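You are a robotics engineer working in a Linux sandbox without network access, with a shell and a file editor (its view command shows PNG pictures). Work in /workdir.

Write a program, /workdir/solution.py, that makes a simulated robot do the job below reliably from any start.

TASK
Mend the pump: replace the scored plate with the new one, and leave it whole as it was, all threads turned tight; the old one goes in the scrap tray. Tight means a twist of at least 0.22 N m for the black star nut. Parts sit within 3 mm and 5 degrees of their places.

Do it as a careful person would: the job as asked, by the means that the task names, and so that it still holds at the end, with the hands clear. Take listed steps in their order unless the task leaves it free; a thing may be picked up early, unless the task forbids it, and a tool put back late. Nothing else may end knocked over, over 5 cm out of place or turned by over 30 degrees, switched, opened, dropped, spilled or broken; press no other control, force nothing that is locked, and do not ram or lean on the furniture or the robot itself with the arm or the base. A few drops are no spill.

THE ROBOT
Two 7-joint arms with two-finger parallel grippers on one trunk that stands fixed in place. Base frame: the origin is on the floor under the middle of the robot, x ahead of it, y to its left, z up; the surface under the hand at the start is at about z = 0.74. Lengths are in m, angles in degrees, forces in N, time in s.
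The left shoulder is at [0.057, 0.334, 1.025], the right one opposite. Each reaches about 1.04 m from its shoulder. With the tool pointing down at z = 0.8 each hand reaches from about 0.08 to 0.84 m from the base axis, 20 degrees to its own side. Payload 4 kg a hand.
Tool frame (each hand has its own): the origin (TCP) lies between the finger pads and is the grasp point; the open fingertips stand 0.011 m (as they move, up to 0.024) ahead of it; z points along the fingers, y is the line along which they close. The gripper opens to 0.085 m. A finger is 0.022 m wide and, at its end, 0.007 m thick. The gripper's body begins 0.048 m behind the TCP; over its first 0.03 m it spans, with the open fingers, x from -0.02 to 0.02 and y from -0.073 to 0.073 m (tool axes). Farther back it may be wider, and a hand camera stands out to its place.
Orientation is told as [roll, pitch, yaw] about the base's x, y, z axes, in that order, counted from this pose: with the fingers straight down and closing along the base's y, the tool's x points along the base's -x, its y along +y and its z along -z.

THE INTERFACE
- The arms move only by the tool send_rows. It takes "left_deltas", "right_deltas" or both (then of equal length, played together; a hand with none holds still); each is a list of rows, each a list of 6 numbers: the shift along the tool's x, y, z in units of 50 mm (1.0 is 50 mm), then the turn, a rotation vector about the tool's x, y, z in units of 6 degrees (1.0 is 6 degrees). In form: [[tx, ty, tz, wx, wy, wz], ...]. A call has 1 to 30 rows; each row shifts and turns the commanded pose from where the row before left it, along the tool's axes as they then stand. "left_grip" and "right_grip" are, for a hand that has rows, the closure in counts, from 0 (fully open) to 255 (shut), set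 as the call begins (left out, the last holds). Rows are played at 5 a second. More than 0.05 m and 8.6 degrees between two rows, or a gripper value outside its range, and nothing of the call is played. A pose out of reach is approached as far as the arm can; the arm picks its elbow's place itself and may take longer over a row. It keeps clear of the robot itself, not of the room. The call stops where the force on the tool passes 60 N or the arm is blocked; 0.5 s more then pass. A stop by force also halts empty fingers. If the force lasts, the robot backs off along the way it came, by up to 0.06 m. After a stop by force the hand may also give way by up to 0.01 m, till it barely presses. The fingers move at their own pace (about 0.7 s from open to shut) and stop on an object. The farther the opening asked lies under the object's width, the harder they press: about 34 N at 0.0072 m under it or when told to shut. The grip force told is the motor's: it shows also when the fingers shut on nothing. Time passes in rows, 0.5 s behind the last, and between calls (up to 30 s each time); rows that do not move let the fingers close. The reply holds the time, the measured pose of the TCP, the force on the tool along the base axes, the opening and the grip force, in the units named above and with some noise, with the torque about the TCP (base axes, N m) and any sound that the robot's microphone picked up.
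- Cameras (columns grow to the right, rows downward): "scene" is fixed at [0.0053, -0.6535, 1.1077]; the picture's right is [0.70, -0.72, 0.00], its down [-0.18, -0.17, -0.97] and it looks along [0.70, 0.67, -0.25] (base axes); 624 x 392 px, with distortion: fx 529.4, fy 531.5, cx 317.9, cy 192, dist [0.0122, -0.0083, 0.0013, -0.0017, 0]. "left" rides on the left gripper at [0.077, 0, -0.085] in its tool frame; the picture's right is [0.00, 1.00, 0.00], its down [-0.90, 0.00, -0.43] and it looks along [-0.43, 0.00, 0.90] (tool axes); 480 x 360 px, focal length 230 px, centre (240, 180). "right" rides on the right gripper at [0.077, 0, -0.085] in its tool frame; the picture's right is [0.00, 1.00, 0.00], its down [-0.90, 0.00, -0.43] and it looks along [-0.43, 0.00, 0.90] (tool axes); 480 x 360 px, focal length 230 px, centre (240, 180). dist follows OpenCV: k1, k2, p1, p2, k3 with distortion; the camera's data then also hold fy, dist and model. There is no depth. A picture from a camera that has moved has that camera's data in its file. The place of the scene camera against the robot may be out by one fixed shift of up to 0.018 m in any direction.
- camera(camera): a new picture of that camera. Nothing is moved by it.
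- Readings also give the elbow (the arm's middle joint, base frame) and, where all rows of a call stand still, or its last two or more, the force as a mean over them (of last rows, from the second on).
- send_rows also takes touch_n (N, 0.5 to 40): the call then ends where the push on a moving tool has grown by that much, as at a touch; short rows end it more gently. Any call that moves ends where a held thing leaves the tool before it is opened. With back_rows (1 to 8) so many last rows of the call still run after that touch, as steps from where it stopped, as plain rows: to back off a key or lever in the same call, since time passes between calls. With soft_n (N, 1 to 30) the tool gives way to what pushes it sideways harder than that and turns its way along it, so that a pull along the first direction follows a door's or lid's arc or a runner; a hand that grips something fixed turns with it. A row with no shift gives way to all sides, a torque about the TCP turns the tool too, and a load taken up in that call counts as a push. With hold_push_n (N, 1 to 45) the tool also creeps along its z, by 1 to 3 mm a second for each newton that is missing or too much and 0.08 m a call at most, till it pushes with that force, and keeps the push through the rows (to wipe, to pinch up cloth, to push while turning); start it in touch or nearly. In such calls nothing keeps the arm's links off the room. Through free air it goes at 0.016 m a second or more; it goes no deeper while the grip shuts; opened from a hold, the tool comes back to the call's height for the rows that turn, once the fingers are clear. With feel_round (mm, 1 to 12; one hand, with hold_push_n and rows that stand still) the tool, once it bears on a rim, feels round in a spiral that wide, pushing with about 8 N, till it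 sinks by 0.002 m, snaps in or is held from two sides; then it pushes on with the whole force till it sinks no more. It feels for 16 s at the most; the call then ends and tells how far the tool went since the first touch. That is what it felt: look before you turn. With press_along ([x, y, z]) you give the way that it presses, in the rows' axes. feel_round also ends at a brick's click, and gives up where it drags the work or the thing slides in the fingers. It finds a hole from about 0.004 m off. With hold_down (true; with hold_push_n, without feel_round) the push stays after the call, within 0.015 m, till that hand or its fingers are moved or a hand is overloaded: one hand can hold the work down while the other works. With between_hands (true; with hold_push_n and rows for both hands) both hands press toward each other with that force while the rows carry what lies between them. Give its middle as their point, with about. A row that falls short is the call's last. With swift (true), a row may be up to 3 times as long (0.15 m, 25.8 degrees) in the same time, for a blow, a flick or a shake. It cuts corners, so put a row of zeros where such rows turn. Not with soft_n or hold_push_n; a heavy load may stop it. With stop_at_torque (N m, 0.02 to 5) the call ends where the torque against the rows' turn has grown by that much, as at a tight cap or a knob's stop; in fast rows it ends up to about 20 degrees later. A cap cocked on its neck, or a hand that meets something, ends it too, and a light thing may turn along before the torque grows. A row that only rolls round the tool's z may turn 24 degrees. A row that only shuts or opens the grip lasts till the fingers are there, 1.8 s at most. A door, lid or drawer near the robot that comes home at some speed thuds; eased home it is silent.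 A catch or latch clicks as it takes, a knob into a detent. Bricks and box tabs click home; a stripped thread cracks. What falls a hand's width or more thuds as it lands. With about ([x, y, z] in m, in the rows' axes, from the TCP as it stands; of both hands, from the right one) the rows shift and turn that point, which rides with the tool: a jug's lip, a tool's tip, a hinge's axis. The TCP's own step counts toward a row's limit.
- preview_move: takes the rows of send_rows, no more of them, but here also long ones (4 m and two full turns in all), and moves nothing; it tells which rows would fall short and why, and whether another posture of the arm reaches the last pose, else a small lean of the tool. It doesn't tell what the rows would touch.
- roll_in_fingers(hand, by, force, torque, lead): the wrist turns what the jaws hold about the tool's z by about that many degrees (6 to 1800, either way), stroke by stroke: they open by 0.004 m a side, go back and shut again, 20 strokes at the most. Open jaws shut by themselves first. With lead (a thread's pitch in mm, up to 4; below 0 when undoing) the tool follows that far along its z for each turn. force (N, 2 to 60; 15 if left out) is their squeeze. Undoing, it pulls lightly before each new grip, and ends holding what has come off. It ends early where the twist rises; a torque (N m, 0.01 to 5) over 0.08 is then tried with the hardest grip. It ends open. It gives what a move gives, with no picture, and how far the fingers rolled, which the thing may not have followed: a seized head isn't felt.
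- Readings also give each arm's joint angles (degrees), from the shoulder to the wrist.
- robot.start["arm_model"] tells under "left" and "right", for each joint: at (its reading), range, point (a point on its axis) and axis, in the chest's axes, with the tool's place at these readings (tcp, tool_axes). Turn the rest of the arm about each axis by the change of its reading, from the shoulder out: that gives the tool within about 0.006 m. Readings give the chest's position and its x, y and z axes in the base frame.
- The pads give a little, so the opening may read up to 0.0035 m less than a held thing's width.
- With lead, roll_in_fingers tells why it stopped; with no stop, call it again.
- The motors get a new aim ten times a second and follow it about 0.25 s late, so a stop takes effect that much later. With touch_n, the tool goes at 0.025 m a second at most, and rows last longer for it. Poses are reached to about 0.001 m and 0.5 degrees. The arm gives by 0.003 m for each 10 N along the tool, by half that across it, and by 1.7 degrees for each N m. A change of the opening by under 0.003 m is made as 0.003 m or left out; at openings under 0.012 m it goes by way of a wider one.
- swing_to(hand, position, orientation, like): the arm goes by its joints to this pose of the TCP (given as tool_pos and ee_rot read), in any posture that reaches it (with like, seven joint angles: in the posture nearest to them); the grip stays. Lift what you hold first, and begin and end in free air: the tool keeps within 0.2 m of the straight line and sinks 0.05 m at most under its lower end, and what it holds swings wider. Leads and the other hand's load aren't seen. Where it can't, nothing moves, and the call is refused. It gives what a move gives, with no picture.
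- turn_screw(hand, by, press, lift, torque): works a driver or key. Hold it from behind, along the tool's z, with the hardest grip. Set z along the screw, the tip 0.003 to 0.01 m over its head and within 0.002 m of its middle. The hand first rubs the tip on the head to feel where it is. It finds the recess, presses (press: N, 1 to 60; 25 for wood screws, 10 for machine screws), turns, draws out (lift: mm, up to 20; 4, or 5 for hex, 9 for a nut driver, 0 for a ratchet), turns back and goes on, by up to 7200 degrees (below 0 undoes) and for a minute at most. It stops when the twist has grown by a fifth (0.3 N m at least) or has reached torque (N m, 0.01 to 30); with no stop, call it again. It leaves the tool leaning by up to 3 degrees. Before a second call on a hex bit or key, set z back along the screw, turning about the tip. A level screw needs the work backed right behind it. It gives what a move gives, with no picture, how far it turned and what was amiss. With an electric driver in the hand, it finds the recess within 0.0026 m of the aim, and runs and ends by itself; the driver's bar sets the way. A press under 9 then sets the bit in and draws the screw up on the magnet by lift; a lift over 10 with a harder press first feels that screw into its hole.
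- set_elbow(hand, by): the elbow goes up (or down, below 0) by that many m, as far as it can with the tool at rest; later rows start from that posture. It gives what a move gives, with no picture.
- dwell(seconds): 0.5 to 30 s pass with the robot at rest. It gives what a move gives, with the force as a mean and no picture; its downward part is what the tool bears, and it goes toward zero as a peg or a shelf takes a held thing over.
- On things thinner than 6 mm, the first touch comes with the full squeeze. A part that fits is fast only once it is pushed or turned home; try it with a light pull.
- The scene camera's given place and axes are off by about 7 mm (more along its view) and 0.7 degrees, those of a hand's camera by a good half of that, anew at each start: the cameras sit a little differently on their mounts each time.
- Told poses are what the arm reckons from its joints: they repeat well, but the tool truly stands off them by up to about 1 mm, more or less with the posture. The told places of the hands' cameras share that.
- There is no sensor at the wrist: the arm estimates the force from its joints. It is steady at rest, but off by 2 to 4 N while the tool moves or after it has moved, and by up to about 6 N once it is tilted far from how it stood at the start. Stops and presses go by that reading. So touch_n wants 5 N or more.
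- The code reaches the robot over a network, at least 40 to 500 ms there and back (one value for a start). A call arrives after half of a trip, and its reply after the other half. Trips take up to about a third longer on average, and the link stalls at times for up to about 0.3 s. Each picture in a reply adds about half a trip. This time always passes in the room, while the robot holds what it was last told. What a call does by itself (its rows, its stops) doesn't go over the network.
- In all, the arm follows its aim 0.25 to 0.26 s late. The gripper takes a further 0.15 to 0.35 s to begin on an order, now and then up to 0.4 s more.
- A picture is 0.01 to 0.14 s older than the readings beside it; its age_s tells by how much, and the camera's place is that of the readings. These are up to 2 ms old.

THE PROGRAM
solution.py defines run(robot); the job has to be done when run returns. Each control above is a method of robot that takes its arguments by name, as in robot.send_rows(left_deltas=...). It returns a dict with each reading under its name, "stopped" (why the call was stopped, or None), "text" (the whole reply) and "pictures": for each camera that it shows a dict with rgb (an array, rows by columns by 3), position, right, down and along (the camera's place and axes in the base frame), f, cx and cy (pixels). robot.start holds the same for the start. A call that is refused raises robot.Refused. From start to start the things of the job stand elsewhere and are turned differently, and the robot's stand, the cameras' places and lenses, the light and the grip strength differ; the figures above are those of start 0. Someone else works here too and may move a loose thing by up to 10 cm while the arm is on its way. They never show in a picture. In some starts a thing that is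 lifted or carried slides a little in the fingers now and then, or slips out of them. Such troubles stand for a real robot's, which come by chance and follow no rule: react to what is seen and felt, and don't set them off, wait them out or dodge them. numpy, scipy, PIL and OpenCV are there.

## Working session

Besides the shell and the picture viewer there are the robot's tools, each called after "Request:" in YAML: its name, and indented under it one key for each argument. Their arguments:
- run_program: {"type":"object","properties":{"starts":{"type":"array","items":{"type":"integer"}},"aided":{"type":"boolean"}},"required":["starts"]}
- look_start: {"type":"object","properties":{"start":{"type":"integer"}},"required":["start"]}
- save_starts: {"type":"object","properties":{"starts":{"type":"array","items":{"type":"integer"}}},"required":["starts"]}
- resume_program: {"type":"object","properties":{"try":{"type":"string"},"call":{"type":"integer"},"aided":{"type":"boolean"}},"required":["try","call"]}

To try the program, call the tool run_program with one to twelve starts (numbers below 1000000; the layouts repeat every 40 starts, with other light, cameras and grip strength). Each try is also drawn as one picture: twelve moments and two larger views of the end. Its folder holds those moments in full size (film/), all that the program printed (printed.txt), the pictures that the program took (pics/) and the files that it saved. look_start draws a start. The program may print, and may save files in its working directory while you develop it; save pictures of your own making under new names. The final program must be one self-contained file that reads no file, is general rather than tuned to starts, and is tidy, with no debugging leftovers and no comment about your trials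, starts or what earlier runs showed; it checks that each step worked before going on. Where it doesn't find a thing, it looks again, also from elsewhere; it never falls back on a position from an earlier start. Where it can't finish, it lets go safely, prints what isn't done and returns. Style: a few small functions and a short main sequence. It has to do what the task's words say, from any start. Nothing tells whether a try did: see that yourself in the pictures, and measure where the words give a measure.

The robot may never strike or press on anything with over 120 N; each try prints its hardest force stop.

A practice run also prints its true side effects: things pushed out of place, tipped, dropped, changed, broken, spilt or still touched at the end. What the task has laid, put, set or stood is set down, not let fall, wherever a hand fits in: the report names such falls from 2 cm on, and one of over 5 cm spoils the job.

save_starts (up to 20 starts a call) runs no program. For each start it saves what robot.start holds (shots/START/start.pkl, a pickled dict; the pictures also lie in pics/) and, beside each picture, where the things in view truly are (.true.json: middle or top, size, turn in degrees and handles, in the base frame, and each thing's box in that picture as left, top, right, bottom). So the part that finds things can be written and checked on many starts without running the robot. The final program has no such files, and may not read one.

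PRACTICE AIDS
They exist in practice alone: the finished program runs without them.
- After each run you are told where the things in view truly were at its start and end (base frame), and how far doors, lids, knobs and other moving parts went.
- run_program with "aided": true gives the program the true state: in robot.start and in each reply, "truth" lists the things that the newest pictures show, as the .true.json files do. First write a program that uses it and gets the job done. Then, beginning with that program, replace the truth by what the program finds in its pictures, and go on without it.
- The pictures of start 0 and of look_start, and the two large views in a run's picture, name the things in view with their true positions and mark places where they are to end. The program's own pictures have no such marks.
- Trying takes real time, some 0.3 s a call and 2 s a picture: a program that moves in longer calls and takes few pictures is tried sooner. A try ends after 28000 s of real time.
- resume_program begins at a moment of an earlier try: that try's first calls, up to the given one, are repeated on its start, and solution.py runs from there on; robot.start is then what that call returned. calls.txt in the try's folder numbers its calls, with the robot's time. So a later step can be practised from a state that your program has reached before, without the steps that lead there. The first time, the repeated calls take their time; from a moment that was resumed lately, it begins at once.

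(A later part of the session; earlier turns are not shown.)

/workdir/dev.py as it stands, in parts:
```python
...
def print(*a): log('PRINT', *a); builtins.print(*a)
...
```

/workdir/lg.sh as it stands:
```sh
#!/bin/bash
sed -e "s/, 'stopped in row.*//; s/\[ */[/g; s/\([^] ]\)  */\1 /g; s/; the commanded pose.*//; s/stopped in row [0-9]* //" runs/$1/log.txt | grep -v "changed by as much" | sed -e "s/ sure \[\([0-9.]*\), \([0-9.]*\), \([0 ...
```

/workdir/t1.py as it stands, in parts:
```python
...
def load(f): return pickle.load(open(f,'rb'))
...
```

```bash
cd /workdir; for s in 17 18 19 20 22 24 25 26 27 29 32 33; do echo "== $s: $(tail -2 runs/024_start$s/printed.txt | tr '\n' ' ' | cut -c1-200)"; ./lg.sh 024_start$s 140 | grep -E '!!|drag|turn_over|FORCE|INJECT|ELBOW' | head -14; done
```

```text
== 17: Not done: a star nut did not come off. 
[583 c104]   INJECT drop star nut [640.4 169.5 886.6] y-58.8 t0.5
[586 c106]   !! pick Lost('injected, over its pegs')
[1068 c181]   !! pick Failed('a star nut did not come off')
== 18: The pump is mended. 
[320 c72]   INJECT drop star nut [640.4 -29.7 885.2] y137.4 t0.0
[322 c74]   !! pick Lost('injected, over its pegs')
[510 c148]   INJECT drop star nut [640. -29.9 885.9] y-159.0 t0.7
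[513 c150]   !! pick Lost('injected, over its pegs')
[640 c216]  drag left [653. -28.5 872. ] y-63.5 t88.8
[684 c221]  > drag [757. 31.5 872. ] y-63.5 t88.8
[684 c221]  !! fetch Lost('it had to be moved for a grip')
[931 c250]   INJECT drop star nut [639.1 70.6 885.7] y-85.1 t0.4
[933 c252]   !! pick Lost('injected, over its pegs')
[1074 c325]   INJECT drop star nut [640.9 69.2 884.9] y-120.9 t0.2
[1077 c327]   !! pick Lost('injected, over its pegs')
[1390 c509]  INJECT drop scored plate [644. -92.7 886. ] y-89.7 t0.3
[1394 c511]  !! travel Lost('injected, over its pegs')
[1614 c656]  INJECT drop rotor [637.7 35.7 893.2] y44.8 t0.0
== 19: The pump is mended. 
[33 c24] > travel ELBOW left [417.1 347. 1248. ] q[175. -59. 94. 68. 73. 91. 116.] at [628.5 65. 996.1] y-179.4 t15.0
[326 c82]   INJECT drop star nut [640.6 -31.2 887.1] y-118.2 t0.6
[328 c84]   !! pick Lost('injected, over its pegs')
[692 c181]   INJECT drop star nut [642. 69.7 891.2] y-168.6 t0.5
[694 c183]   !! pick Lost('injected, over its pegs')
[1044 c402]  INJECT drop new plate [640.4 42.1 884.3] y85.0 t0.1
[1047 c405]  !! travel Lost('it slipped out of the fingers')
[1382 c601]  INJECT drop clear cover [577.6 19.5 869.9] y89.9 t0.1
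[1386 c604]  !! travel Lost('it slipped out of the fingers')
== 20: The pump is mended. 
== 22: The pump is mended. 
[315 c75]   INJECT drop star nut [640.5 -30.3 885.3] y-132.2 t0.9
[317 c77]   !! pick Lost('injected, over its pegs')
[836 c289]  INJECT drop rotor [564.2 208. 792.1] y67.4 t0.1
[840 c292]  !! travel Lost('it slipped out of the fingers')
[910 c349]  INJECT drop rotor [482.6 25.2 791.3] y90.3 t0.3
[914 c352]  !! travel Lost('it slipped out of the fingers')
[1070 c473]  turn_over right
[1083 c477]     ** FORCE STOP 1
[1094 c482]  > turn_over left
== 24: The pump is mended. 
[322 c80]   INJECT drop star nut [640.4 70.9 886.9] y-127.5 t1.1
[324 c82]   !! pick Lost('injected, over its pegs')
[913 c311]  INJECT drop scored plate [390.9 -60.7 784.2] y-90.1 t0.1
[918 c314]  !! travel Lost('it slipped out of the fingers')
[1011 c383]  INJECT drop new plate [586.6 146.5 881.2] y110.6 t0.2
[1015 c386]  !! travel Lost('it slipped out of the fingers')
[1227 c535]  INJECT drop clear cover [417.2 136.8 786.3] y89.9 t0.0
[1231 c538]  !! travel Lost('it slipped out of the fingers')
== 25: The pump is mended. 
[614 c124]  !! lower Lost('it slipped out of the fingers')
[668 c154]  INJECT drop rotor housing [471.9 194.3 792.8] y90.2 t0.2
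[670 c156]  !! travel Lost('injected, over its pegs')
[777 c231]   INJECT drop scored plate [639.9 -29.3 884.3] y-89.8 t0.1
[781 c234]   !! pick Lost('it slipped out of the fingers')
[940 c314]  !! travel Lost('it slipped out of the fingers')
[1609 c615]  INJECT drop star nut [564.5 54.5 856.4] y71.5 t0.2
[1613 c618]  !! travel Lost('it slipped out of the fingers')
[1649 c648]  turn_over left
[1655 c650]     ** FORCE STOP 1
[1668 c657]     ** FORCE STOP 2
[1668 c657]  > turn_over right
== 26: Not done: the star nut was not found. 
[317 c75]   INJECT drop star nut [640.8 -29.6 888.6] y136.8 t0.8
[320 c77]   !! pick Lost('injected, over its pegs')
[561 c152]   INJECT drop star nut [642. -31.1 885.1] y169.9 t0.7
[564 c154]   !! pick Lost('injected, over its pegs')
[948 c275]  INJECT drop rotor [502.4 301.9 791. ] y86.8 t0.2
[951 c277]  !! travel Lost('injected, over its pegs')
[1121 c401]  INJECT drop rotor [640.5 4.7 892.3] y90.2 t0.0
[1125 c404]  !! travel Lost('it slipped out of the fingers')
[1351 c518]  INJECT drop clear cover [636.7 17.3 870.8] y85.7 t7.0
[1556 c625]  turn_over right
[1568 c629]     ** FORCE STOP 1
[1579 c634]  > turn_over left
[2617 c908]   !! search Failed('the star nut was not found')
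== 27: The pump is mended. 
[608 c118]   INJECT drop clear cover [639.3 -29.7 879.6] y89.2 t0.4
[612 c121]   !! pick Lost('it slipped out of the fingers')
[819 c222]   INJECT drop rotor housing [639.3 -29.6 865.3] y89.8 t0.4
[823 c225]   !! pick Lost('it slipped out of the fingers')
[988 c298]   INJECT drop rotor housing [640.6 -30.1 871.9] y90.1 t0.3
[993 c301]   !! pick Lost('it slipped out of the fingers')
[1266 c444]  INJECT drop scored plate [664.7 -286.3 812.8] y-80.4 t0.5
[1268 c446]  !! travel Lost('injected, over its pegs')
[1434 c535]  !! travel Lost('it slipped out of the fingers')
[1678 c713]  INJECT drop star nut [545.3 -121.1 829.3] y-74.4 t0.3
[1682 c716]  !! travel Lost('it slipped out of the fingers')
[1728 c750]  turn_over right
[1740 c754]     ** FORCE STOP 1
[1753 c759]  > turn_over left
== 29: The pump is mended. 
[900 c278]  INJECT drop new plate [678.4 -11.9 884.7] y-90.1 t0.2
[904 c281]  !! travel Lost('it slipped out of the fingers')
[1019 c341]   !! pick Lost('it slipped out of the fingers')
[1276 c489]  INJECT drop rotor housing [689.9 -30.6 895.6] y-90.0 t0.2
[1281 c492]  !! travel Lost('it slipped out of the fingers')
== 32: The pump is mended. 
[100 c67]     ** FORCE STOP 1, the hardest at 60 N
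[313 c72]   INJECT drop star nut [640.1 -30.1 883.8] y-147.6 t0.6
[316 c74]   !! pick Lost('injected, over its pegs')
[722 c174]   INJECT drop star nut [640.2 69.9 883.6] y-93.7 t0.8
[725 c176]   !! pick Lost('injected, over its pegs')
[1530 c579]  INJECT drop star nut [565.2 75.5 863.6] y75.5 t0.3
[1534 c582]  !! travel Lost('it slipped out of the fingers')
[1580 c616]  turn_over left
[1601 c625]     ** FORCE STOP 2, the hardest at 60 N
[1601 c625]  > turn_over right
== 33: The pump is mended. 
[320 c75]   INJECT drop star nut [640. -29.9 881.8] y-84.0 t0.6
[322 c77]   !! pick Lost('injected, over its pegs')
[763 c181]   INJECT drop star nut [640.3 69.7 886. ] y-176.2 t0.3
[765 c183]   !! pick Lost('injected, over its pegs')
[899 c255]   INJECT drop star nut [639.1 71.2 884.5] y-101.8 t0.4
[901 c257]   !! pick Lost('injected, over its pegs')
[1112 c374]  INJECT drop rotor housing [633.8 40.9 893.2] y89.9 t0.3
[1116 c377]  !! travel Lost('it slipped out of the fingers')
[1589 c665]  !! fetch Lost('it is not where it was')
```

```bash
cd /workdir; ./lg.sh 024_start17 230 | tail -32; echo; ./lg.sh 024_start32 230 | sed -n '/c6[0-9]\]/p;/c6[12][0-9]\]/p'
```

```text
[12 c10] > calibrate left True [0.7 3.3 1.5] [0.1 -0.7 0.3]
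[26 c20] > calibrate right True [2.4 -3.2 -2.2] [0. -0.3 -0.5]
[43 c31] > measure_pump left [640.5 120. 871.7] y-89.9 t0.0 [1.82, 1.72]
[43 c31] search new plate
[77 c50]  > look left new plate True v8 [492.3 178.7 751.5] y38.8 t0.0 s2.0,2.0 err[1.3 -0.3 1.5]
[77 c50] > search [492.3 178.7 751.5] y38.8 t0.0 err[1.3 -0.3 1.5]
[77 c50] search scrap tray
[96 c62]  > look right scrap tray True v11 [657.1 -178.6 768.2] y118.1 t0.0 s2.24,2.35 err[2.1 1.4 -1.8]
[96 c62] > search [657.1 -178.6 768.2] y118.1 t0.0 err[2.1 1.4 -1.8]
[96 c62] handle star nut left None
[111 c70]  > look left star nut True v13 [640.6 70.1 871.8] y-0.1 t0.0 s1.72,1.75 err[0.6 0.1 0.8]
[111 c70]  pick left grip [-0. -0. 9.2] y60 open 46
[342 c81]  > pick gap 32.0
[349 c85]  > look_in_hand v14 [1.71, 1.7] gap 32.0 [0.1 -0.1 -8.8] y5.2 t0.8
[352 c86]  > lower above 0.2 off [0.4 -0.5] yaw 1.1 F [1.4 1.1 1. ]
[355 c88]  > park [431. 280.5 805.5] y-94.1 t0.4
[355 c88] handle star nut left None
[364 c95]  > look left star nut True v16 [640.7 169.9 872.6] y0.0 t0.0 s1.77,1.77 err[0.7 -0.1 1.6]
[364 c95]  pick left grip [0. 0. 9.2] y60 open 46
[583 c104]   INJECT drop star nut [640.4 169.5 886.6] y-58.8 t0.5
[586 c106]   !! pick Lost('injected, over its pegs')
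[587 c107]  search star nut
[597 c111]   > strangers v17 [[601.0, 224.0]]
[603 c115]   > strangers v18 [[712.0, 256.0]]
[667 c156]   inspect star nut [640.5 170. 871.7] y-89.9 t0.0
[680 c164]   > inspect True
[680 c164]  > search [641.5 171. 877. ] y1.2 t0.0 err[1.5 1. -0. ]
[692 c171]  > look left star nut True v32 [640.4 169.8 878.7] y1.3 t0.0 s1.82,1.82 err[0.4 -0.2 1.7]
[692 c171]  pick left grip [0. 0. 9.2] y61 open 46
[1068 c181]   !! pick Failed('a star nut did not come off')
[1068 c181] PRINT Not done: a star nut did not come off.
[1074 c183] END

[90 c62]  > look left star nut True v11 [640.7 -29.2 871. ] y0.1 t0.0 s1.7,1.7 err[0.7 0.8 -0. ]
[90 c62]  pick left grip [0. 0. 9.2] y60 open 46
[100 c67]     ** FORCE STOP 1, the hardest at 60 N
[100 c67]     * roll_in_fingers {'hand': 'left', 'by': -1800, 'lead': -1, 'force': 30} {'stopped': 'the force on the tool passed its limit at 60 N (the readings are from after the stop)
[1580 c616]  > pick gap 33.7
[1580 c616]  turn_over left
[1601 c625]     ** FORCE STOP 2, the hardest at 60 N
[1601 c625]     * send_rows {} {'stopped': '(left hand): the arm was blocked (upper arm on something outside)
[1601 c625]  > turn_over right
```

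```bash
cd /workdir; ./lg.sh 024_start26 200 | awk -F'[][ ]' '$2>1500' | grep -v strangers | head -50; ls runs/024_start26 | grep -v pkl
```

```text
[1510 c593]  > pick gap 54.1
[1512 c596]  > look_in_hand v108 [1.69, 1.69] gap 54.1 [-0.8 -0.1 -10.4] y0.6 t0.3
[1518 c600]  > lower above 8.3 off [-0.1 -0.3] yaw 0.1 F [-1.1 -1.1 2.3]
[1523 c601]    * send_rows {'hold_push_n': 10, 'feel_round': 2.5} {'stopped': '(left hand): it sank and bears again, or is held from two sides
[1532 c610]  > look left clear cover True v110 [640. 21.9 856.7] y89.8 t0.0 s1.22,1.34 err[0. 1.9 1.7]
[1532 c610] handle star nut left seat
[1546 c618]  > look right star nut True v112 [731.9 -131.4 751.6] y3.0 t0.0 inv1 s1.63,1.63 err[10.9 10.6 -14.4] TRUETILT 143
[1546 c618]  pick right grip [-0. -0. 14.7] y-57 open 48
[1556 c625]  > pick gap 33.7
[1556 c625]  turn_over right
[1568 c629]     ** FORCE STOP 1
[1568 c629]     * send_rows {} {'stopped': '(left hand): the arm was blocked (upper arm on something outside)
[1579 c634]  > turn_over left
[1593 c643]  > look_in_hand v113 [0.45, 0.6] gap 34.7 [0. 0. -9.2] y0.0 t0.0
[1598 c647]  > lower above 11.6 off [0.5 -0.1] yaw -0.0 F [-1.3 -0.7 0.2]
[1615 c648]    * send_rows {'hold_push_n': 10, 'feel_round': 2.5} {'the left tool went since the first touch': [0.0028, 0.001, -0.0056]}
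[1827 c661]  > look left star nut False v115 [640.8 -28.9 869.8] y60.4 t0.0 s0.31,0.28 err[231.8 -149.9 113.8]
[1827 c661]  search star nut
[1903 c712]   inspect star nut [640.8 -28.5 870.7] y-90.0 t0.0
[1981 c734]   > inspect False
[1981 c734]   inspect star nut [321.5 223.5 752. ] y0.0 t0.0
[2053 c756]   > inspect False
[2053 c756]   inspect star nut [640.8 21.5 870.7] y-90.0 t0.0
[2142 c778]   > inspect False
[2142 c778]   inspect star nut [640.9 -88.5 870.7] y-90.0 t0.0
[2250 c800]   > inspect False
[2250 c800]   inspect star nut [640.8 71.5 870.7] y-90.0 t0.0
[2361 c822]   > inspect False
[2361 c822]   inspect star nut [780.5 -212.5 769.1] y50.7 t0.0
[2439 c844]   > inspect False
[2439 c844]   inspect star nut [752.7 -243.1 754.3] y-129.4 t0.0
[2496 c865]   > inspect False
[2496 c865]   inspect star nut [729.8 -274.3 769.1] y50.7 t0.0
[2555 c886]   > inspect False
[2555 c886]   inspect star nut [410.8 121. 756. ] y90.0 t0.0
[2617 c908]   > inspect False
[2617 c908]   !! search Failed('the star nut was not found')
[2617 c908] PRINT Not done: the star nut was not found.
[2633 c910] END
calls.txt
film
film.png
log.txt
pics
printed.txt
solution.py
```

```bash
cd /workdir; for s in 22 25 26 27 32; do grep -A2 "FORCE STOP" runs/024_start$s/log.txt | grep -v "FORCE STOP" | cut -c1-420; done; grep -h "turn_over\|blocked" runs/023_*/log.txt | cut -c1-200 | head -40
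```

```text
[1083 c477]     * send_rows {} {'stopped': 'stopped in row 14 (left hand): the arm was blocked; the commanded pose is now the measured one', 'stopped in row 14 (left hand)': 'the arm was blocked; the commanded pose is now the measured one'}
[1094 c482]  > turn_over left
[1655 c650]     * send_rows {} {'stopped': 'stopped in row 11 (left hand): the arm was blocked; the commanded pose is now the measured one', 'stopped in row 11 (left hand)': 'the arm was blocked; the commanded pose is now the measured one'}
[1668 c657]     * send_rows {} {'stopped': 'stopped in row 3 (left hand): the arm was blocked (upper arm on something outside); the commanded pose is now the measured one', 'stopped in row 3 (left hand)': 'the arm was blocked (upper arm on something outside); the commanded pose is now the measured one'}
[1668 c657]  > turn_over right
[1568 c629]     * send_rows {} {'stopped': 'stopped in row 13 (left hand): the arm was blocked (upper arm on something outside); the commanded pose is now the measured one', 'stopped in row 13 (left hand)': 'the arm was blocked (upper arm on something outside); the commanded pose is now the measured one'}
[1579 c634]  > turn_over left
[1740 c754]     * send_rows {} {'stopped': 'stopped in row 11 (left hand): the arm was blocked (upper arm on something outside); the commanded pose is now the measured one', 'stopped in row 11 (left hand)': 'the arm was blocked (upper arm on something outside); the commanded pose is now the measured one'}
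[1753 c759]  > turn_over left
--
[2191 c924]     * send_rows {} {'stopped': 'stopped in row 11 (left hand): the arm was blocked; the commanded pose is now the measured one', 'stopped in row 11 (left hand)': 'the arm was blocked; the commanded pose is now the measured one'}
[2205 c931]     * send_rows {} {'stopped': 'stopped in row 3 (left hand): the arm was blocked (upper arm on something outside); the commanded pose is now the measured one', 'stopped in row 3 (left hand)': 'the arm was blocked (upper arm on something outside); the commanded pose is now the measured one'}
[2205 c931]  > turn_over right
[100 c67]     * roll_in_fingers {'hand': 'left', 'by': -1800, 'lead': -1, 'force': 30} {'stopped': 'the force on the tool passed its limit at 60 N (the readings are from after the stop); the commanded pose is now the measured one', 'fingers rolled': -11.0, 'strokes': 1}
[164 c68]     * roll_in_fingers {'hand': 'left', 'by': -1800, 'lead': -1, 'force': 30} {'fingers rolled': -780.0, 'strokes': 5}
--
[1601 c625]     * send_rows {} {'stopped': 'stopped in row 7 (left hand): the arm was blocked (upper arm on something outside); the commanded pose is now the measured one', 'stopped in row 7 (left hand)': 'the arm was blocked (upper arm on something outside); the commanded pose is now the measured one'}
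[1601 c625]  > turn_over right
[340 c77]    * send_rows {} {'stopped': 'stopped in row 6 (left hand): the arm was blocked; the commanded pose is now the measured one', 'stopped in row 6 (left hand)': 'the arm was blocked; the comma
[1361 c435]    * send_rows {} {'stopped': 'stopped in row 4 (left hand): the arm was blocked; the commanded pose is now the measured one', 'stopped in row 4 (left hand)': 'the arm was blocked; the com
[1592 c587]  turn_over left
[1635 c617]  turn_over left
[1656 c626]  > turn_over right
[1950 c686]  turn_over left
[1961 c691]   !! turn_over Lost('it slipped out of the fingers')
[2014 c720]  turn_over left
[2036 c729]  > turn_over right
[329 c77]    * send_rows {} {'stopped': 'stopped in row 6 (left hand): the arm was blocked; the commanded pose is now the measured one', 'stopped in row 6 (left hand)': 'the arm was blocked; the comma
```

```bash
cd /workdir; sed -n '620,636p' runs/024_start26/calls.txt | cut -c1-300; ls runs/024_start26/film; ls runs/024_start26/pics | sed -n '108,118p'
```

```text
620 1548.6 s send_rows
621 1550.5 s send_rows
622 1552.0 s send_rows
623 1553.4 s send_rows
624 1554.2 s send_rows
625 1555.5 s send_rows
626 1559.2 s send_rows
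627 1562.7 s send_rows
628 1564.1 s send_rows
629 1568.1 s send_rows
630 1571.8 s send_rows
631 1573.4 s send_rows
632 1575.3 s send_rows
633 1576.4 s send_rows
634 1578.6 s send_rows
635 1579.7 s set_elbow
636 1581.9 s send_rows
00_0s.png
01_21s.png
02_67s.png
03_94s.png
04_349s.png
05_513s.png
06_855s.png
07_1052s.png
08_1442s.png
09_1817s.png
10_2387s.png
11_2633s.png
288_left.png
295_left.json
295_left.png
298_left.json
298_left.png
314_left.json
314_left.png
318_left.json
318_left.png
321_left.json
321_left.png
```

```bash
cd /workdir; grep -l blocked runs/02[0-4]*/log.txt; for f in $(grep -l blocked runs/023_*/log.txt); do echo $f; grep -B4 -A3 blocked $f | cut -c1-230; done; grep -h "measure_pump" runs/024_*/log.txt | cut -c1-80
```

```text
runs/023_start5/log.txt
runs/023_start6/log.txt
runs/023_start8/log.txt
runs/024_start18/log.txt
runs/024_start22/log.txt
runs/024_start25/log.txt
runs/024_start26/log.txt
runs/024_start27/log.txt
runs/024_start32/log.txt
runs/023_start5/log.txt
[323 c69]     * roll_in_fingers {'hand': 'left', 'by': -1800, 'lead': -1, 'force': 30} {'stopped': 'it has come off its thread and is still held', 'fingers rolled': -720.0, 'strokes': 5}
[326 c71]   INJECT drop star nut [690.8  20.3 882.2] y-85.1 t0.7
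[338 c76]  > pick gap 33.5
[340 c77]    ** FORCE STOP 1
[340 c77]    * send_rows {} {'stopped': 'stopped in row 6 (left hand): the arm was blocked; the commanded pose is now the measured one', 'stopped in row 6 (left hand)': 'the arm was blocked; the commanded pose is now the measured 
[340 c77]  !! travel Lost('it slipped out of the fingers')
[343 c78]  search star nut
[351 c82]   > strangers v12 []
runs/023_start6/log.txt
[1347 c427]  > look left new plate True v82 [641.4  71.5 866.1] y91.9 t9.2 inv0 sure [1.87, 1.88, 1.88, 1.87, 1.88, 1.88] err[-0.6  0.5  0.1] TRUETILT 10
[1347 c427]  pick left grip [-0.   0.  12.2] y92 open 70
[1359 c434]  > pick gap 54.1
[1361 c435]    ** FORCE STOP 1
[1361 c435]    * send_rows {} {'stopped': 'stopped in row 4 (left hand): the arm was blocked; the commanded pose is now the measured one', 'stopped in row 4 (left hand)': 'the arm was blocked; the commanded pose is now the measure
[1366 c439]  > look_in_hand v83 [1.51, 1.51] gap 54.3 [ -0.1  -0.1 -13.7] y-1.1 t8.1
[1374 c443]    * send_rows {'touch_n': 6} {'stopped': "stopped in row 12 (left hand): the force on the tool changed by as much as was asked; the commanded pose now lies on the row's line, as far along as the tool got", 'stopped in
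[1374 c443]  > lower above 2.4 off [ 0.4 -0.3] yaw 0.1 F [ 0.5  0.6 -0.5]
runs/023_start8/log.txt
[310 c69]     * roll_in_fingers {'hand': 'left', 'by': -1800, 'lead': -1, 'force': 30} {'stopped': 'it has come off its thread and is still held', 'fingers rolled': -720.0, 'strokes': 5}
[316 c71]   INJECT drop star nut [689.3  20.4 883.5] y-168.6 t0.5
[327 c76]  > pick gap 33.7
[329 c77]    ** FORCE STOP 1
[329 c77]    * send_rows {} {'stopped': 'stopped in row 6 (left hand): the arm was blocked; the commanded pose is now the measured one', 'stopped in row 6 (left hand)': 'the arm was blocked; the commanded pose is now the measured 
[329 c77]  !! travel Lost('it slipped out of the fingers')
[331 c78]  search star nut
[336 c82]   > strangers v12 [[792.0, -29.0]]
[43 c31] > measure_pump left [640.5 120.  871.7] y-89.9 t0.0 [1.82, 1.72]
[46 c32] > measure_pump left [640.   20.6 870.6] y-90.1 t0.0 [1.57, 1.86]
[58 c42] > measure_pump left [641.5  19.5 872.5] y-90.0 t0.0 [1.73, 1.82]
[42 c31] > measure_pump left [689.5  69.2 871.5] y-90.2 t0.0 [1.77, 1.61]
[40 c31] > measure_pump left [640.1  20.2 871.2] y-90.0 t0.0 [1.62, 1.89]
[42 c32] > measure_pump left [640.3 121.6 869.8] y-90.0 t0.0 [1.81, 1.48]
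[40 c31] > measure_pump left [640.6 -28.8 871. ] y-90.0 t0.0 [1.44, 1.79]
[39 c31] > measure_pump left [640.8  21.5 870.7] y-90.0 t0.0 [1.44, 1.7]
[41 c31] > measure_pump left [639.9 -29.7 870.5] y-89.9 t0.0 [1.58, 1.79]
[53 c32] > measure_pump right [689.7 -30.6 870.4] y-90.1 t0.0 [1.6, 1.75]
[40 c31] > measure_pump left [640.5  20.7 870.6] y-89.9 t0.0 [1.5, 1.77]
[42 c31] > measure_pump left [639.7  20.6 870.7] y-90.0 t0.0 [1.61, 1.86]
```

View /workdir/runs/024_start26/film.png

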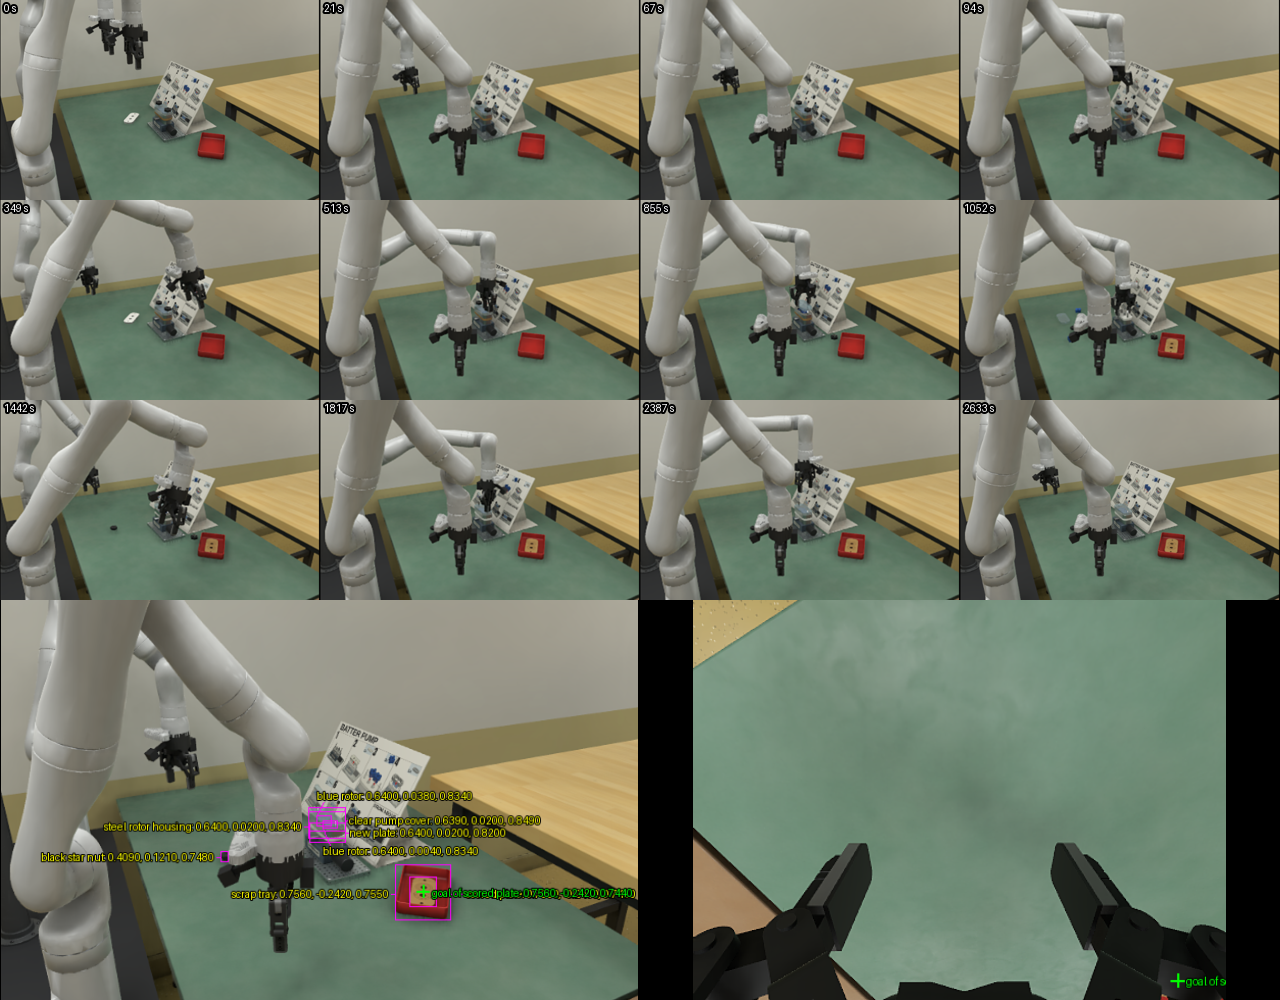

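```bash
cd /workdir; awk -F'[][ ]' '$2>570' runs/024_start17/log.txt | grep -v strangers | cut -c1-200; echo; awk -F'[][ ]' '$2>300 && $2<800' runs/024_start24/log.txt | grep -v strangers | cut -c1-200 | head -24
```

```text
[580 c102]     * roll_in_fingers {'hand': 'left', 'by': -1800, 'lead': -1, 'force': 30} {'stopped': 'it has come off its thread and is still held', 'fingers rolled': -720.0, 'strokes': 5}
[583 c104]   INJECT drop star nut [640.4 169.5 886.6] y-58.8 t0.5
[586 c106]   !! pick Lost('injected, over its pegs')
[587 c107]  search star nut
[667 c156]   inspect star nut [640.5 170.  871.7] y-89.9 t0.0
[680 c164]   > inspect True
[680 c164]  > search [641.5 171.  877. ] y1.2 t0.0 inv0 err[ 1.5  1.  -0. ]
[692 c171]  > look left star nut True v32 [640.4 169.8 878.7] y1.3 t0.0 inv0 sure [1.82, 1.82, 1.82, 1.82, 1.82, 1.85, 1.82, 1.82] err[ 0.4 -0.2  1.7]
[692 c171]  pick left grip [0.  0.  9.2] y61 open 46
[770 c176]     * roll_in_fingers {'hand': 'left', 'by': -1800, 'lead': -1, 'force': 30} {'fingers rolled': -540.0, 'strokes': 8}
[840 c177]     * roll_in_fingers {'hand': 'left', 'by': -1800, 'lead': -1, 'force': 30} {'fingers rolled': -651.0, 'strokes': 6}
[904 c178]     * roll_in_fingers {'hand': 'left', 'by': -1800, 'lead': -1, 'force': 30} {'fingers rolled': -541.0, 'strokes': 5}
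[964 c179]     * roll_in_fingers {'hand': 'left', 'by': -1800, 'lead': -1, 'force': 30} {'stopped': 'it turns too hard, or the strokes slip, at about 0.73 N m', 'fingers rolled': -218.0, 'strokes': 6}
[1014 c180]     * roll_in_fingers {'hand': 'left', 'by': -1800, 'lead': -1, 'force': 30} {'stopped': 'it turns too hard, or the strokes slip, at about 0.72 N m', 'fingers rolled': -208.0, 'strokes': 6
[1068 c181]     * roll_in_fingers {'hand': 'left', 'by': -1800, 'lead': -1, 'force': 30} {'stopped': 'the grip shut on nothing', 'fingers rolled': -204.0, 'strokes': 6}
[1068 c181]   !! pick Failed('a star nut did not come off')
[1068 c181] PRINT Not done: a star nut did not come off.
[1074 c183] END

[318 c78]     * roll_in_fingers {'hand': 'left', 'by': -1800, 'lead': -1, 'force': 30} {'stopped': 'it has come off its thread and is still held', 'fingers rolled': -720.0, 'strokes': 5}
[322 c80]   INJECT drop star nut [640.4  70.9 886.9] y-127.5 t1.1
[324 c82]   !! pick Lost('injected, over its pegs')
[326 c83]  search star nut
[399 c133]   inspect star nut [640.3  71.6 869.8] y-90.0 t0.0
[412 c141]   > inspect True
[412 c141]  > search [640.6  71.  877.5] y54.1 t0.0 inv0 err[0.6 1.  0.5]
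[423 c148]  > look left star nut True v29 [640.9  71.2 875.5] y53.9 t0.0 inv0 sure [1.75, 1.79, 1.72, 1.75, 1.75, 1.79, 1.72, 1.72] err[ 0.9  1.2 -1.5]
[423 c148]  pick left grip [ 0.  -0.   9.2] y54 open 46
[466 c153]     * roll_in_fingers {'hand': 'left', 'by': -1800, 'lead': -1, 'force': 30} {'stopped': 'it has come off its thread and is still held', 'fingers rolled': -461.0, 'strokes': 4}
[479 c157]  > pick gap 31.9
[485 c160]  > look_in_hand v30 [0.25, 1.87] gap 31.9 [-2.6 -0.1 -9.1] y29.3 t3.2
[487 c161]    * send_rows {'touch_n': 6} {'stopped': "stopped in row 9 (left hand): the force on the tool changed by as much as was asked; the commanded pose now lies on the row's line, as far along a
[487 c161]  > lower above -1.0 off [ 0.6 -0.6] yaw 3.7 F [ 0.6 -0.7  0.8]
[490 c163]  > park [411.8 286.5 804.1] y-116.1 t2.7
[490 c163] handle star nut left None
[498 c170]  > look left star nut True v32 [640.6 171.4 869.9] y-0.1 t0.0 inv0 sure [1.74, 1.85, 1.74, 1.74, 1.74, 1.84, 1.74, 1.74] err[ 0.6  1.4 -1.1]
[498 c170]  pick left grip [0.  0.  9.2] y60 open 46
[569 c175]     * roll_in_fingers {'hand': 'left', 'by': -1800, 'lead': -1, 'force': 30} {'fingers rolled': -830.0, 'strokes': 5}
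[642 c176]     * roll_in_fingers {'hand': 'left', 'by': -1800, 'lead': -1, 'force': 30} {'fingers rolled': -720.0, 'strokes': 5}
[713 c177]     * roll_in_fingers {'hand': 'left', 'by': -1800, 'lead': -1, 'force': 30} {'stopped': 'it has come off its thread and is still held', 'fingers rolled': -710.0, 'strokes': 5}
[726 c181]  > pick gap 31.9
[728 c182]    * set_elbow {'hand': 'left', 'by': np.float64(0.139)} {}
[733 c185]  > look_in_hand v33 [0.36, 1.12] gap 31.9 [ 0.3 -0.1 -9.4] y0.3 t0.1
```

```bash
cd /workdir; awk -F'[][ ]' '$2>300 && $2<940' runs/024_start18/log.txt | grep -v "strangers\|set_elbow" | cut -c1-200 | head -50; grep -B3 -A3 blocked runs/024_start18/log.txt | cut -c1-200
```

```text
[313 c70]     * roll_in_fingers {'hand': 'left', 'by': -1800, 'lead': -1, 'force': 30} {'stopped': 'it has come off its thread and is still held', 'fingers rolled': -720.0, 'strokes': 5}
[320 c72]   INJECT drop star nut [640.4 -29.7 885.2] y137.4 t0.0
[322 c74]   !! pick Lost('injected, over its pegs')
[324 c75]  search star nut
[407 c125]   inspect star nut [639.9 -29.4 870.6] y-90.1 t0.0
[421 c133]   > inspect True
[421 c133]  > search [640.6 -29.6 878.7] y20.1 t0.0 inv0 err[0.6 0.4 1.7]
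[441 c141]  > look left star nut True v27 [640.  -29.4 877.1] y19.6 t0.0 inv0 sure [1.78, 1.78, 1.78, 1.78, 1.78, 1.76, 1.78, 1.78] err[-0.   0.6  0.1]
[441 c141]  pick left grip [ 0.  -0.   9.2] y80 open 46
[505 c146]     * roll_in_fingers {'hand': 'left', 'by': -1800, 'lead': -1, 'force': 30} {'stopped': 'it has come off its thread and is still held', 'fingers rolled': -411.0, 'strokes': 7}
[510 c148]   INJECT drop star nut [640.  -29.9 885.9] y-159.0 t0.7
[513 c150]   !! pick Lost('injected, over its pegs')
[514 c151]  search star nut
[596 c201]   inspect star nut [639.9 -29.4 870.6] y-90.1 t0.0
[640 c216]   > inspect True
[640 c216]  > search [653.  -28.5 872. ] y-63.5 t88.8 inv0 err[-6.  -2.5 -7. ] TRUETILT 90
[640 c216]  drag left [653.  -28.5 872. ] y-63.5 t88.8
[684 c221]     * send_rows {} {'heard': 'thud'}
[684 c221]  > drag [757.   31.5 872. ] y-63.5 t88.8
[684 c221]  !! fetch Lost('it had to be moved for a grip')
[686 c222]  search star nut
[702 c234]   > look left star nut True v46 [769.7  18.  753.2] y1.9 t0.0 inv1 sure [1.58, 1.68, 1.46, 1.37, 1.58, 1.7, 1.43, 1.4] err[-0.3 -0.  -2.8] TRUETILT 180
[702 c234]  > search [769.7  18.  753.2] y1.9 t0.0 inv1 err[-0.3 -0.  -2.8] TRUETILT 180
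[702 c234] handle star nut left None
[710 c241]  > look left star nut True v48 [640.2  70.5 870.9] y-0.1 t0.0 inv0 sure [1.82, 1.92, 1.84, 1.84, 1.82, 1.92, 1.84, 1.84] err[ 0.2  0.5 -0.1]
[710 c241]  pick left grip [-0.   0.   9.2] y60 open 46
[783 c246]     * roll_in_fingers {'hand': 'left', 'by': -1800, 'lead': -1, 'force': 30} {'fingers rolled': -820.0, 'strokes': 5}
[856 c247]     * roll_in_fingers {'hand': 'left', 'by': -1800, 'lead': -1, 'force': 30} {'fingers rolled': -710.0, 'strokes': 5}
[927 c248]     * roll_in_fingers {'hand': 'left', 'by': -1800, 'lead': -1, 'force': 30} {'stopped': 'it has come off its thread and is still held', 'fingers rolled': -720.0, 'strokes': 5}
[931 c250]   INJECT drop star nut [639.1  70.6 885.7] y-85.1 t0.4
[933 c252]   !! pick Lost('injected, over its pegs')
[935 c253]  search star nut
[1848 c812]  > pick gap 33.2
[1848 c812]  turn_over left
[1872 c821]     ** FORCE STOP 1
[1872 c821]     * send_rows {} {'stopped': 'stopped in row 6 (left hand): the arm was blocked (upper arm on something outside); the commanded pose is now the measured one', 'stopped in row 6 (left han
[1872 c821]  > turn_over right
[1876 c822]    * set_elbow {'hand': 'left', 'by': 0.3} {}
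[1880 c824]    * set_elbow {'hand': 'left', 'by': np.float64(0.14700000000000002)} {}
```

View /workdir/runs/024_start18/film.png

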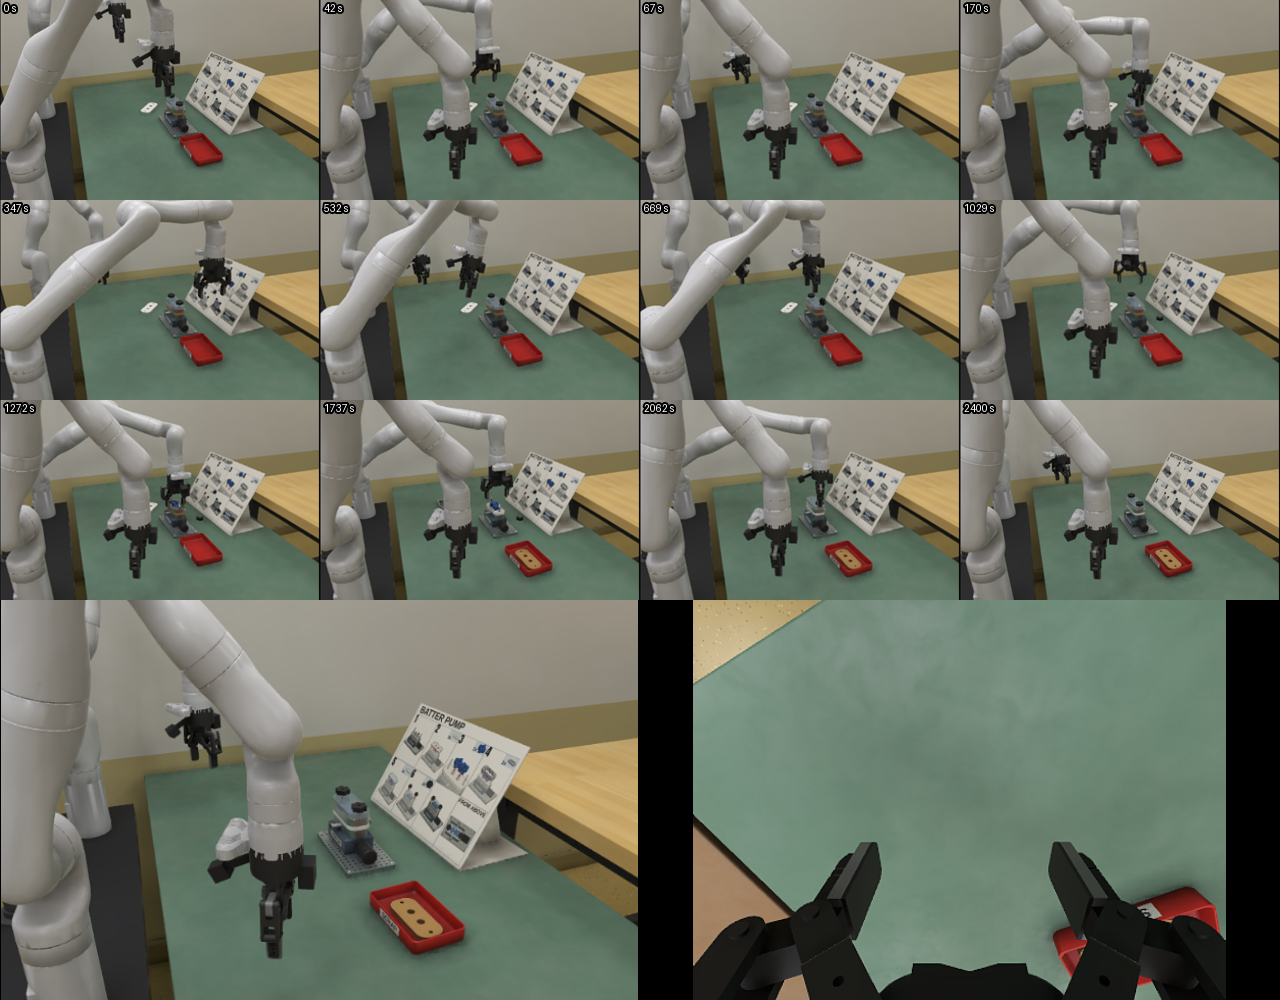

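```bash
cd /workdir; grep -l "passed its limit" runs/0{17,23,24}*/log.txt; ./lg.sh 024_start33 200 | grep -A3 "handle rotor left seat\|look left rotor" | tail -24; python3 - <<'E'
import pickle
L=pickle.load(open('layouts.pkl','rb'))
print(type(L), len(L))
k=list(L)[0] if isinstance(L,dict) else 0
print(L[k])
E
```

```text
runs/024_start32/log.txt
[1455 c568] handle rotor left seat
[1463 c575]  > look left rotor True v108 [429.2 -19.3 757. ] y90.1 t0.0 s1.96,1.96 err[0.2 0.7 -0.5]
[1463 c575]  pick left grip [0. 0. 8.3] y90 open 47
[1474 c582]  > pick gap 31.1
[1478 c585]  > look_in_hand v109 [1.79, 1.79] gap 31.1 [-0.8 0. -8.1] y-0.1 t0.2
--
[1494 c598]  > look left rotor True v111 [640.2 37.7 842.5] y42.0 t0.0 s1.76,1.76 err[0.2 -0.3 -0. ]
[1494 c598] handle rotor left seat
[1504 c605]  > look left rotor True v113 [348.9 260.5 757.4] y90.2 t0.0 s1.93,1.95 err[-0.1 0.5 -0.1]
[1504 c605]  pick left grip [0. -0. 8.3] y90 open 47
[1515 c612]  > pick gap 31.1
[1520 c615]  > look_in_hand v114 [1.77, 1.75] gap 31.1 [-0.6 -0.1 -8.4] y-0.3 t0.9
--
[1537 c628]  > look left rotor True v116 [639.8 3.6 841.8] y90.2 t0.0 s1.84,1.88 err[-0.2 0.6 -0.7]
[1537 c628] handle rotor housing left seat
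[1546 c635]  > look left rotor housing True v118 [569.7 300.9 758.3] y90.0 t0.0 s1.97,1.97 err[-0.3 -0.1 0.3]
[1546 c635]  pick left grip [-0. 0. 4.2] y90 open 70
[1557 c642]  > pick gap 53.9
[1562 c645]  > look_in_hand v119 [1.69, 1.71] gap 53.9 [0.1 0. -5. ] y0.2 t0.4
--
[1579 c658]  > look left rotor housing True v121 [639.6 21.2 843. ] y89.9 t0.0 s1.76,1.79 err[-0.4 0.2 0. ]
[1579 c658] handle clear cover left seat
[1589 c665]  > look left clear cover False v123 [450.2 321. 752. ] y89.9 t0.0 s0.21,0.19 err[-77.8 57. 0. ]
[1589 c665]  !! fetch Lost('it is not where it was')
<class 'dict'> 40
{'new plate': {'name': 'new plate', 'centre': [0.512, 0.179, 0.745], 'size': [0.124, 0.054, 0.01], 'yaw': 77.0, 'tilt': 0, 'foot_top_z': [0.74, 0.75], 'box': [161, 248, 207, 276]}, 'blue rotor': {'name': 'blue rotor', 'centre': [0.69, 0.053, 0.834], 'size': [0.04, 0.04, 0.017], 'yaw': -45.0, 'tilt': 0, 'foot_top_z': [0.825, 0.842], 'box': [289, 204, 308, 209]}, 'steel rotor housing': {'name': 'steel rotor housing', 'centre': [0.69, 0.07, 0.834], 'size': [0.124, 0.054, 0.018], 'yaw': -90.0, 'tilt': 0, 'foot_top_z': [0.825, 0.843], 'box': [264, 197, 321, 222]}, 'clear pump cover': {'name': 'clear pump cover', 'centre': [0.69, 0.07, 0.849], 'size': [0.124, 0.054, 0.012], 'yaw': -90.0, 'tilt': 0, 'foot_top_z': [0.843, 0.855], 'box': [264, 191, 321, 212]}, 'black star nut': {'name': 'black star nut', 'centre': [0.69, 0.02, 0.863], 'size': [0.034, 0.032, 0.016], 'yaw': -90.0, 'tilt': 0, 'foot_top_z': [0.855, 0.871], 'box': [301, 192, 320, 204]}, 'scored plate': {'name': 'scored plate', 'centre': [0.69, 0.07, 0.82], 'size': [0.124, 0.054, 0.01], 'yaw': -90.0, 'tilt': 0, 'foot_top_z': [0.815, 0.825], 'box': [265, 211, 321, 227]}, 'pump scrap': {'name': 'pump scrap', 'top': [0.692, -0.203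, 0.744], 'size': [0.164, 0.104], 'yaw': -73.0}, 'scrap tray': {'name': 'scrap tray', 'centre': [0.692, -0.203, 0.755], 'size': [0.17, 0.11, 0.03], 'yaw': -73.0, 'tilt': 0, 'foot_top_z': [0.74, 0.77], 'box': [350, 260, 469, 320]}}
```

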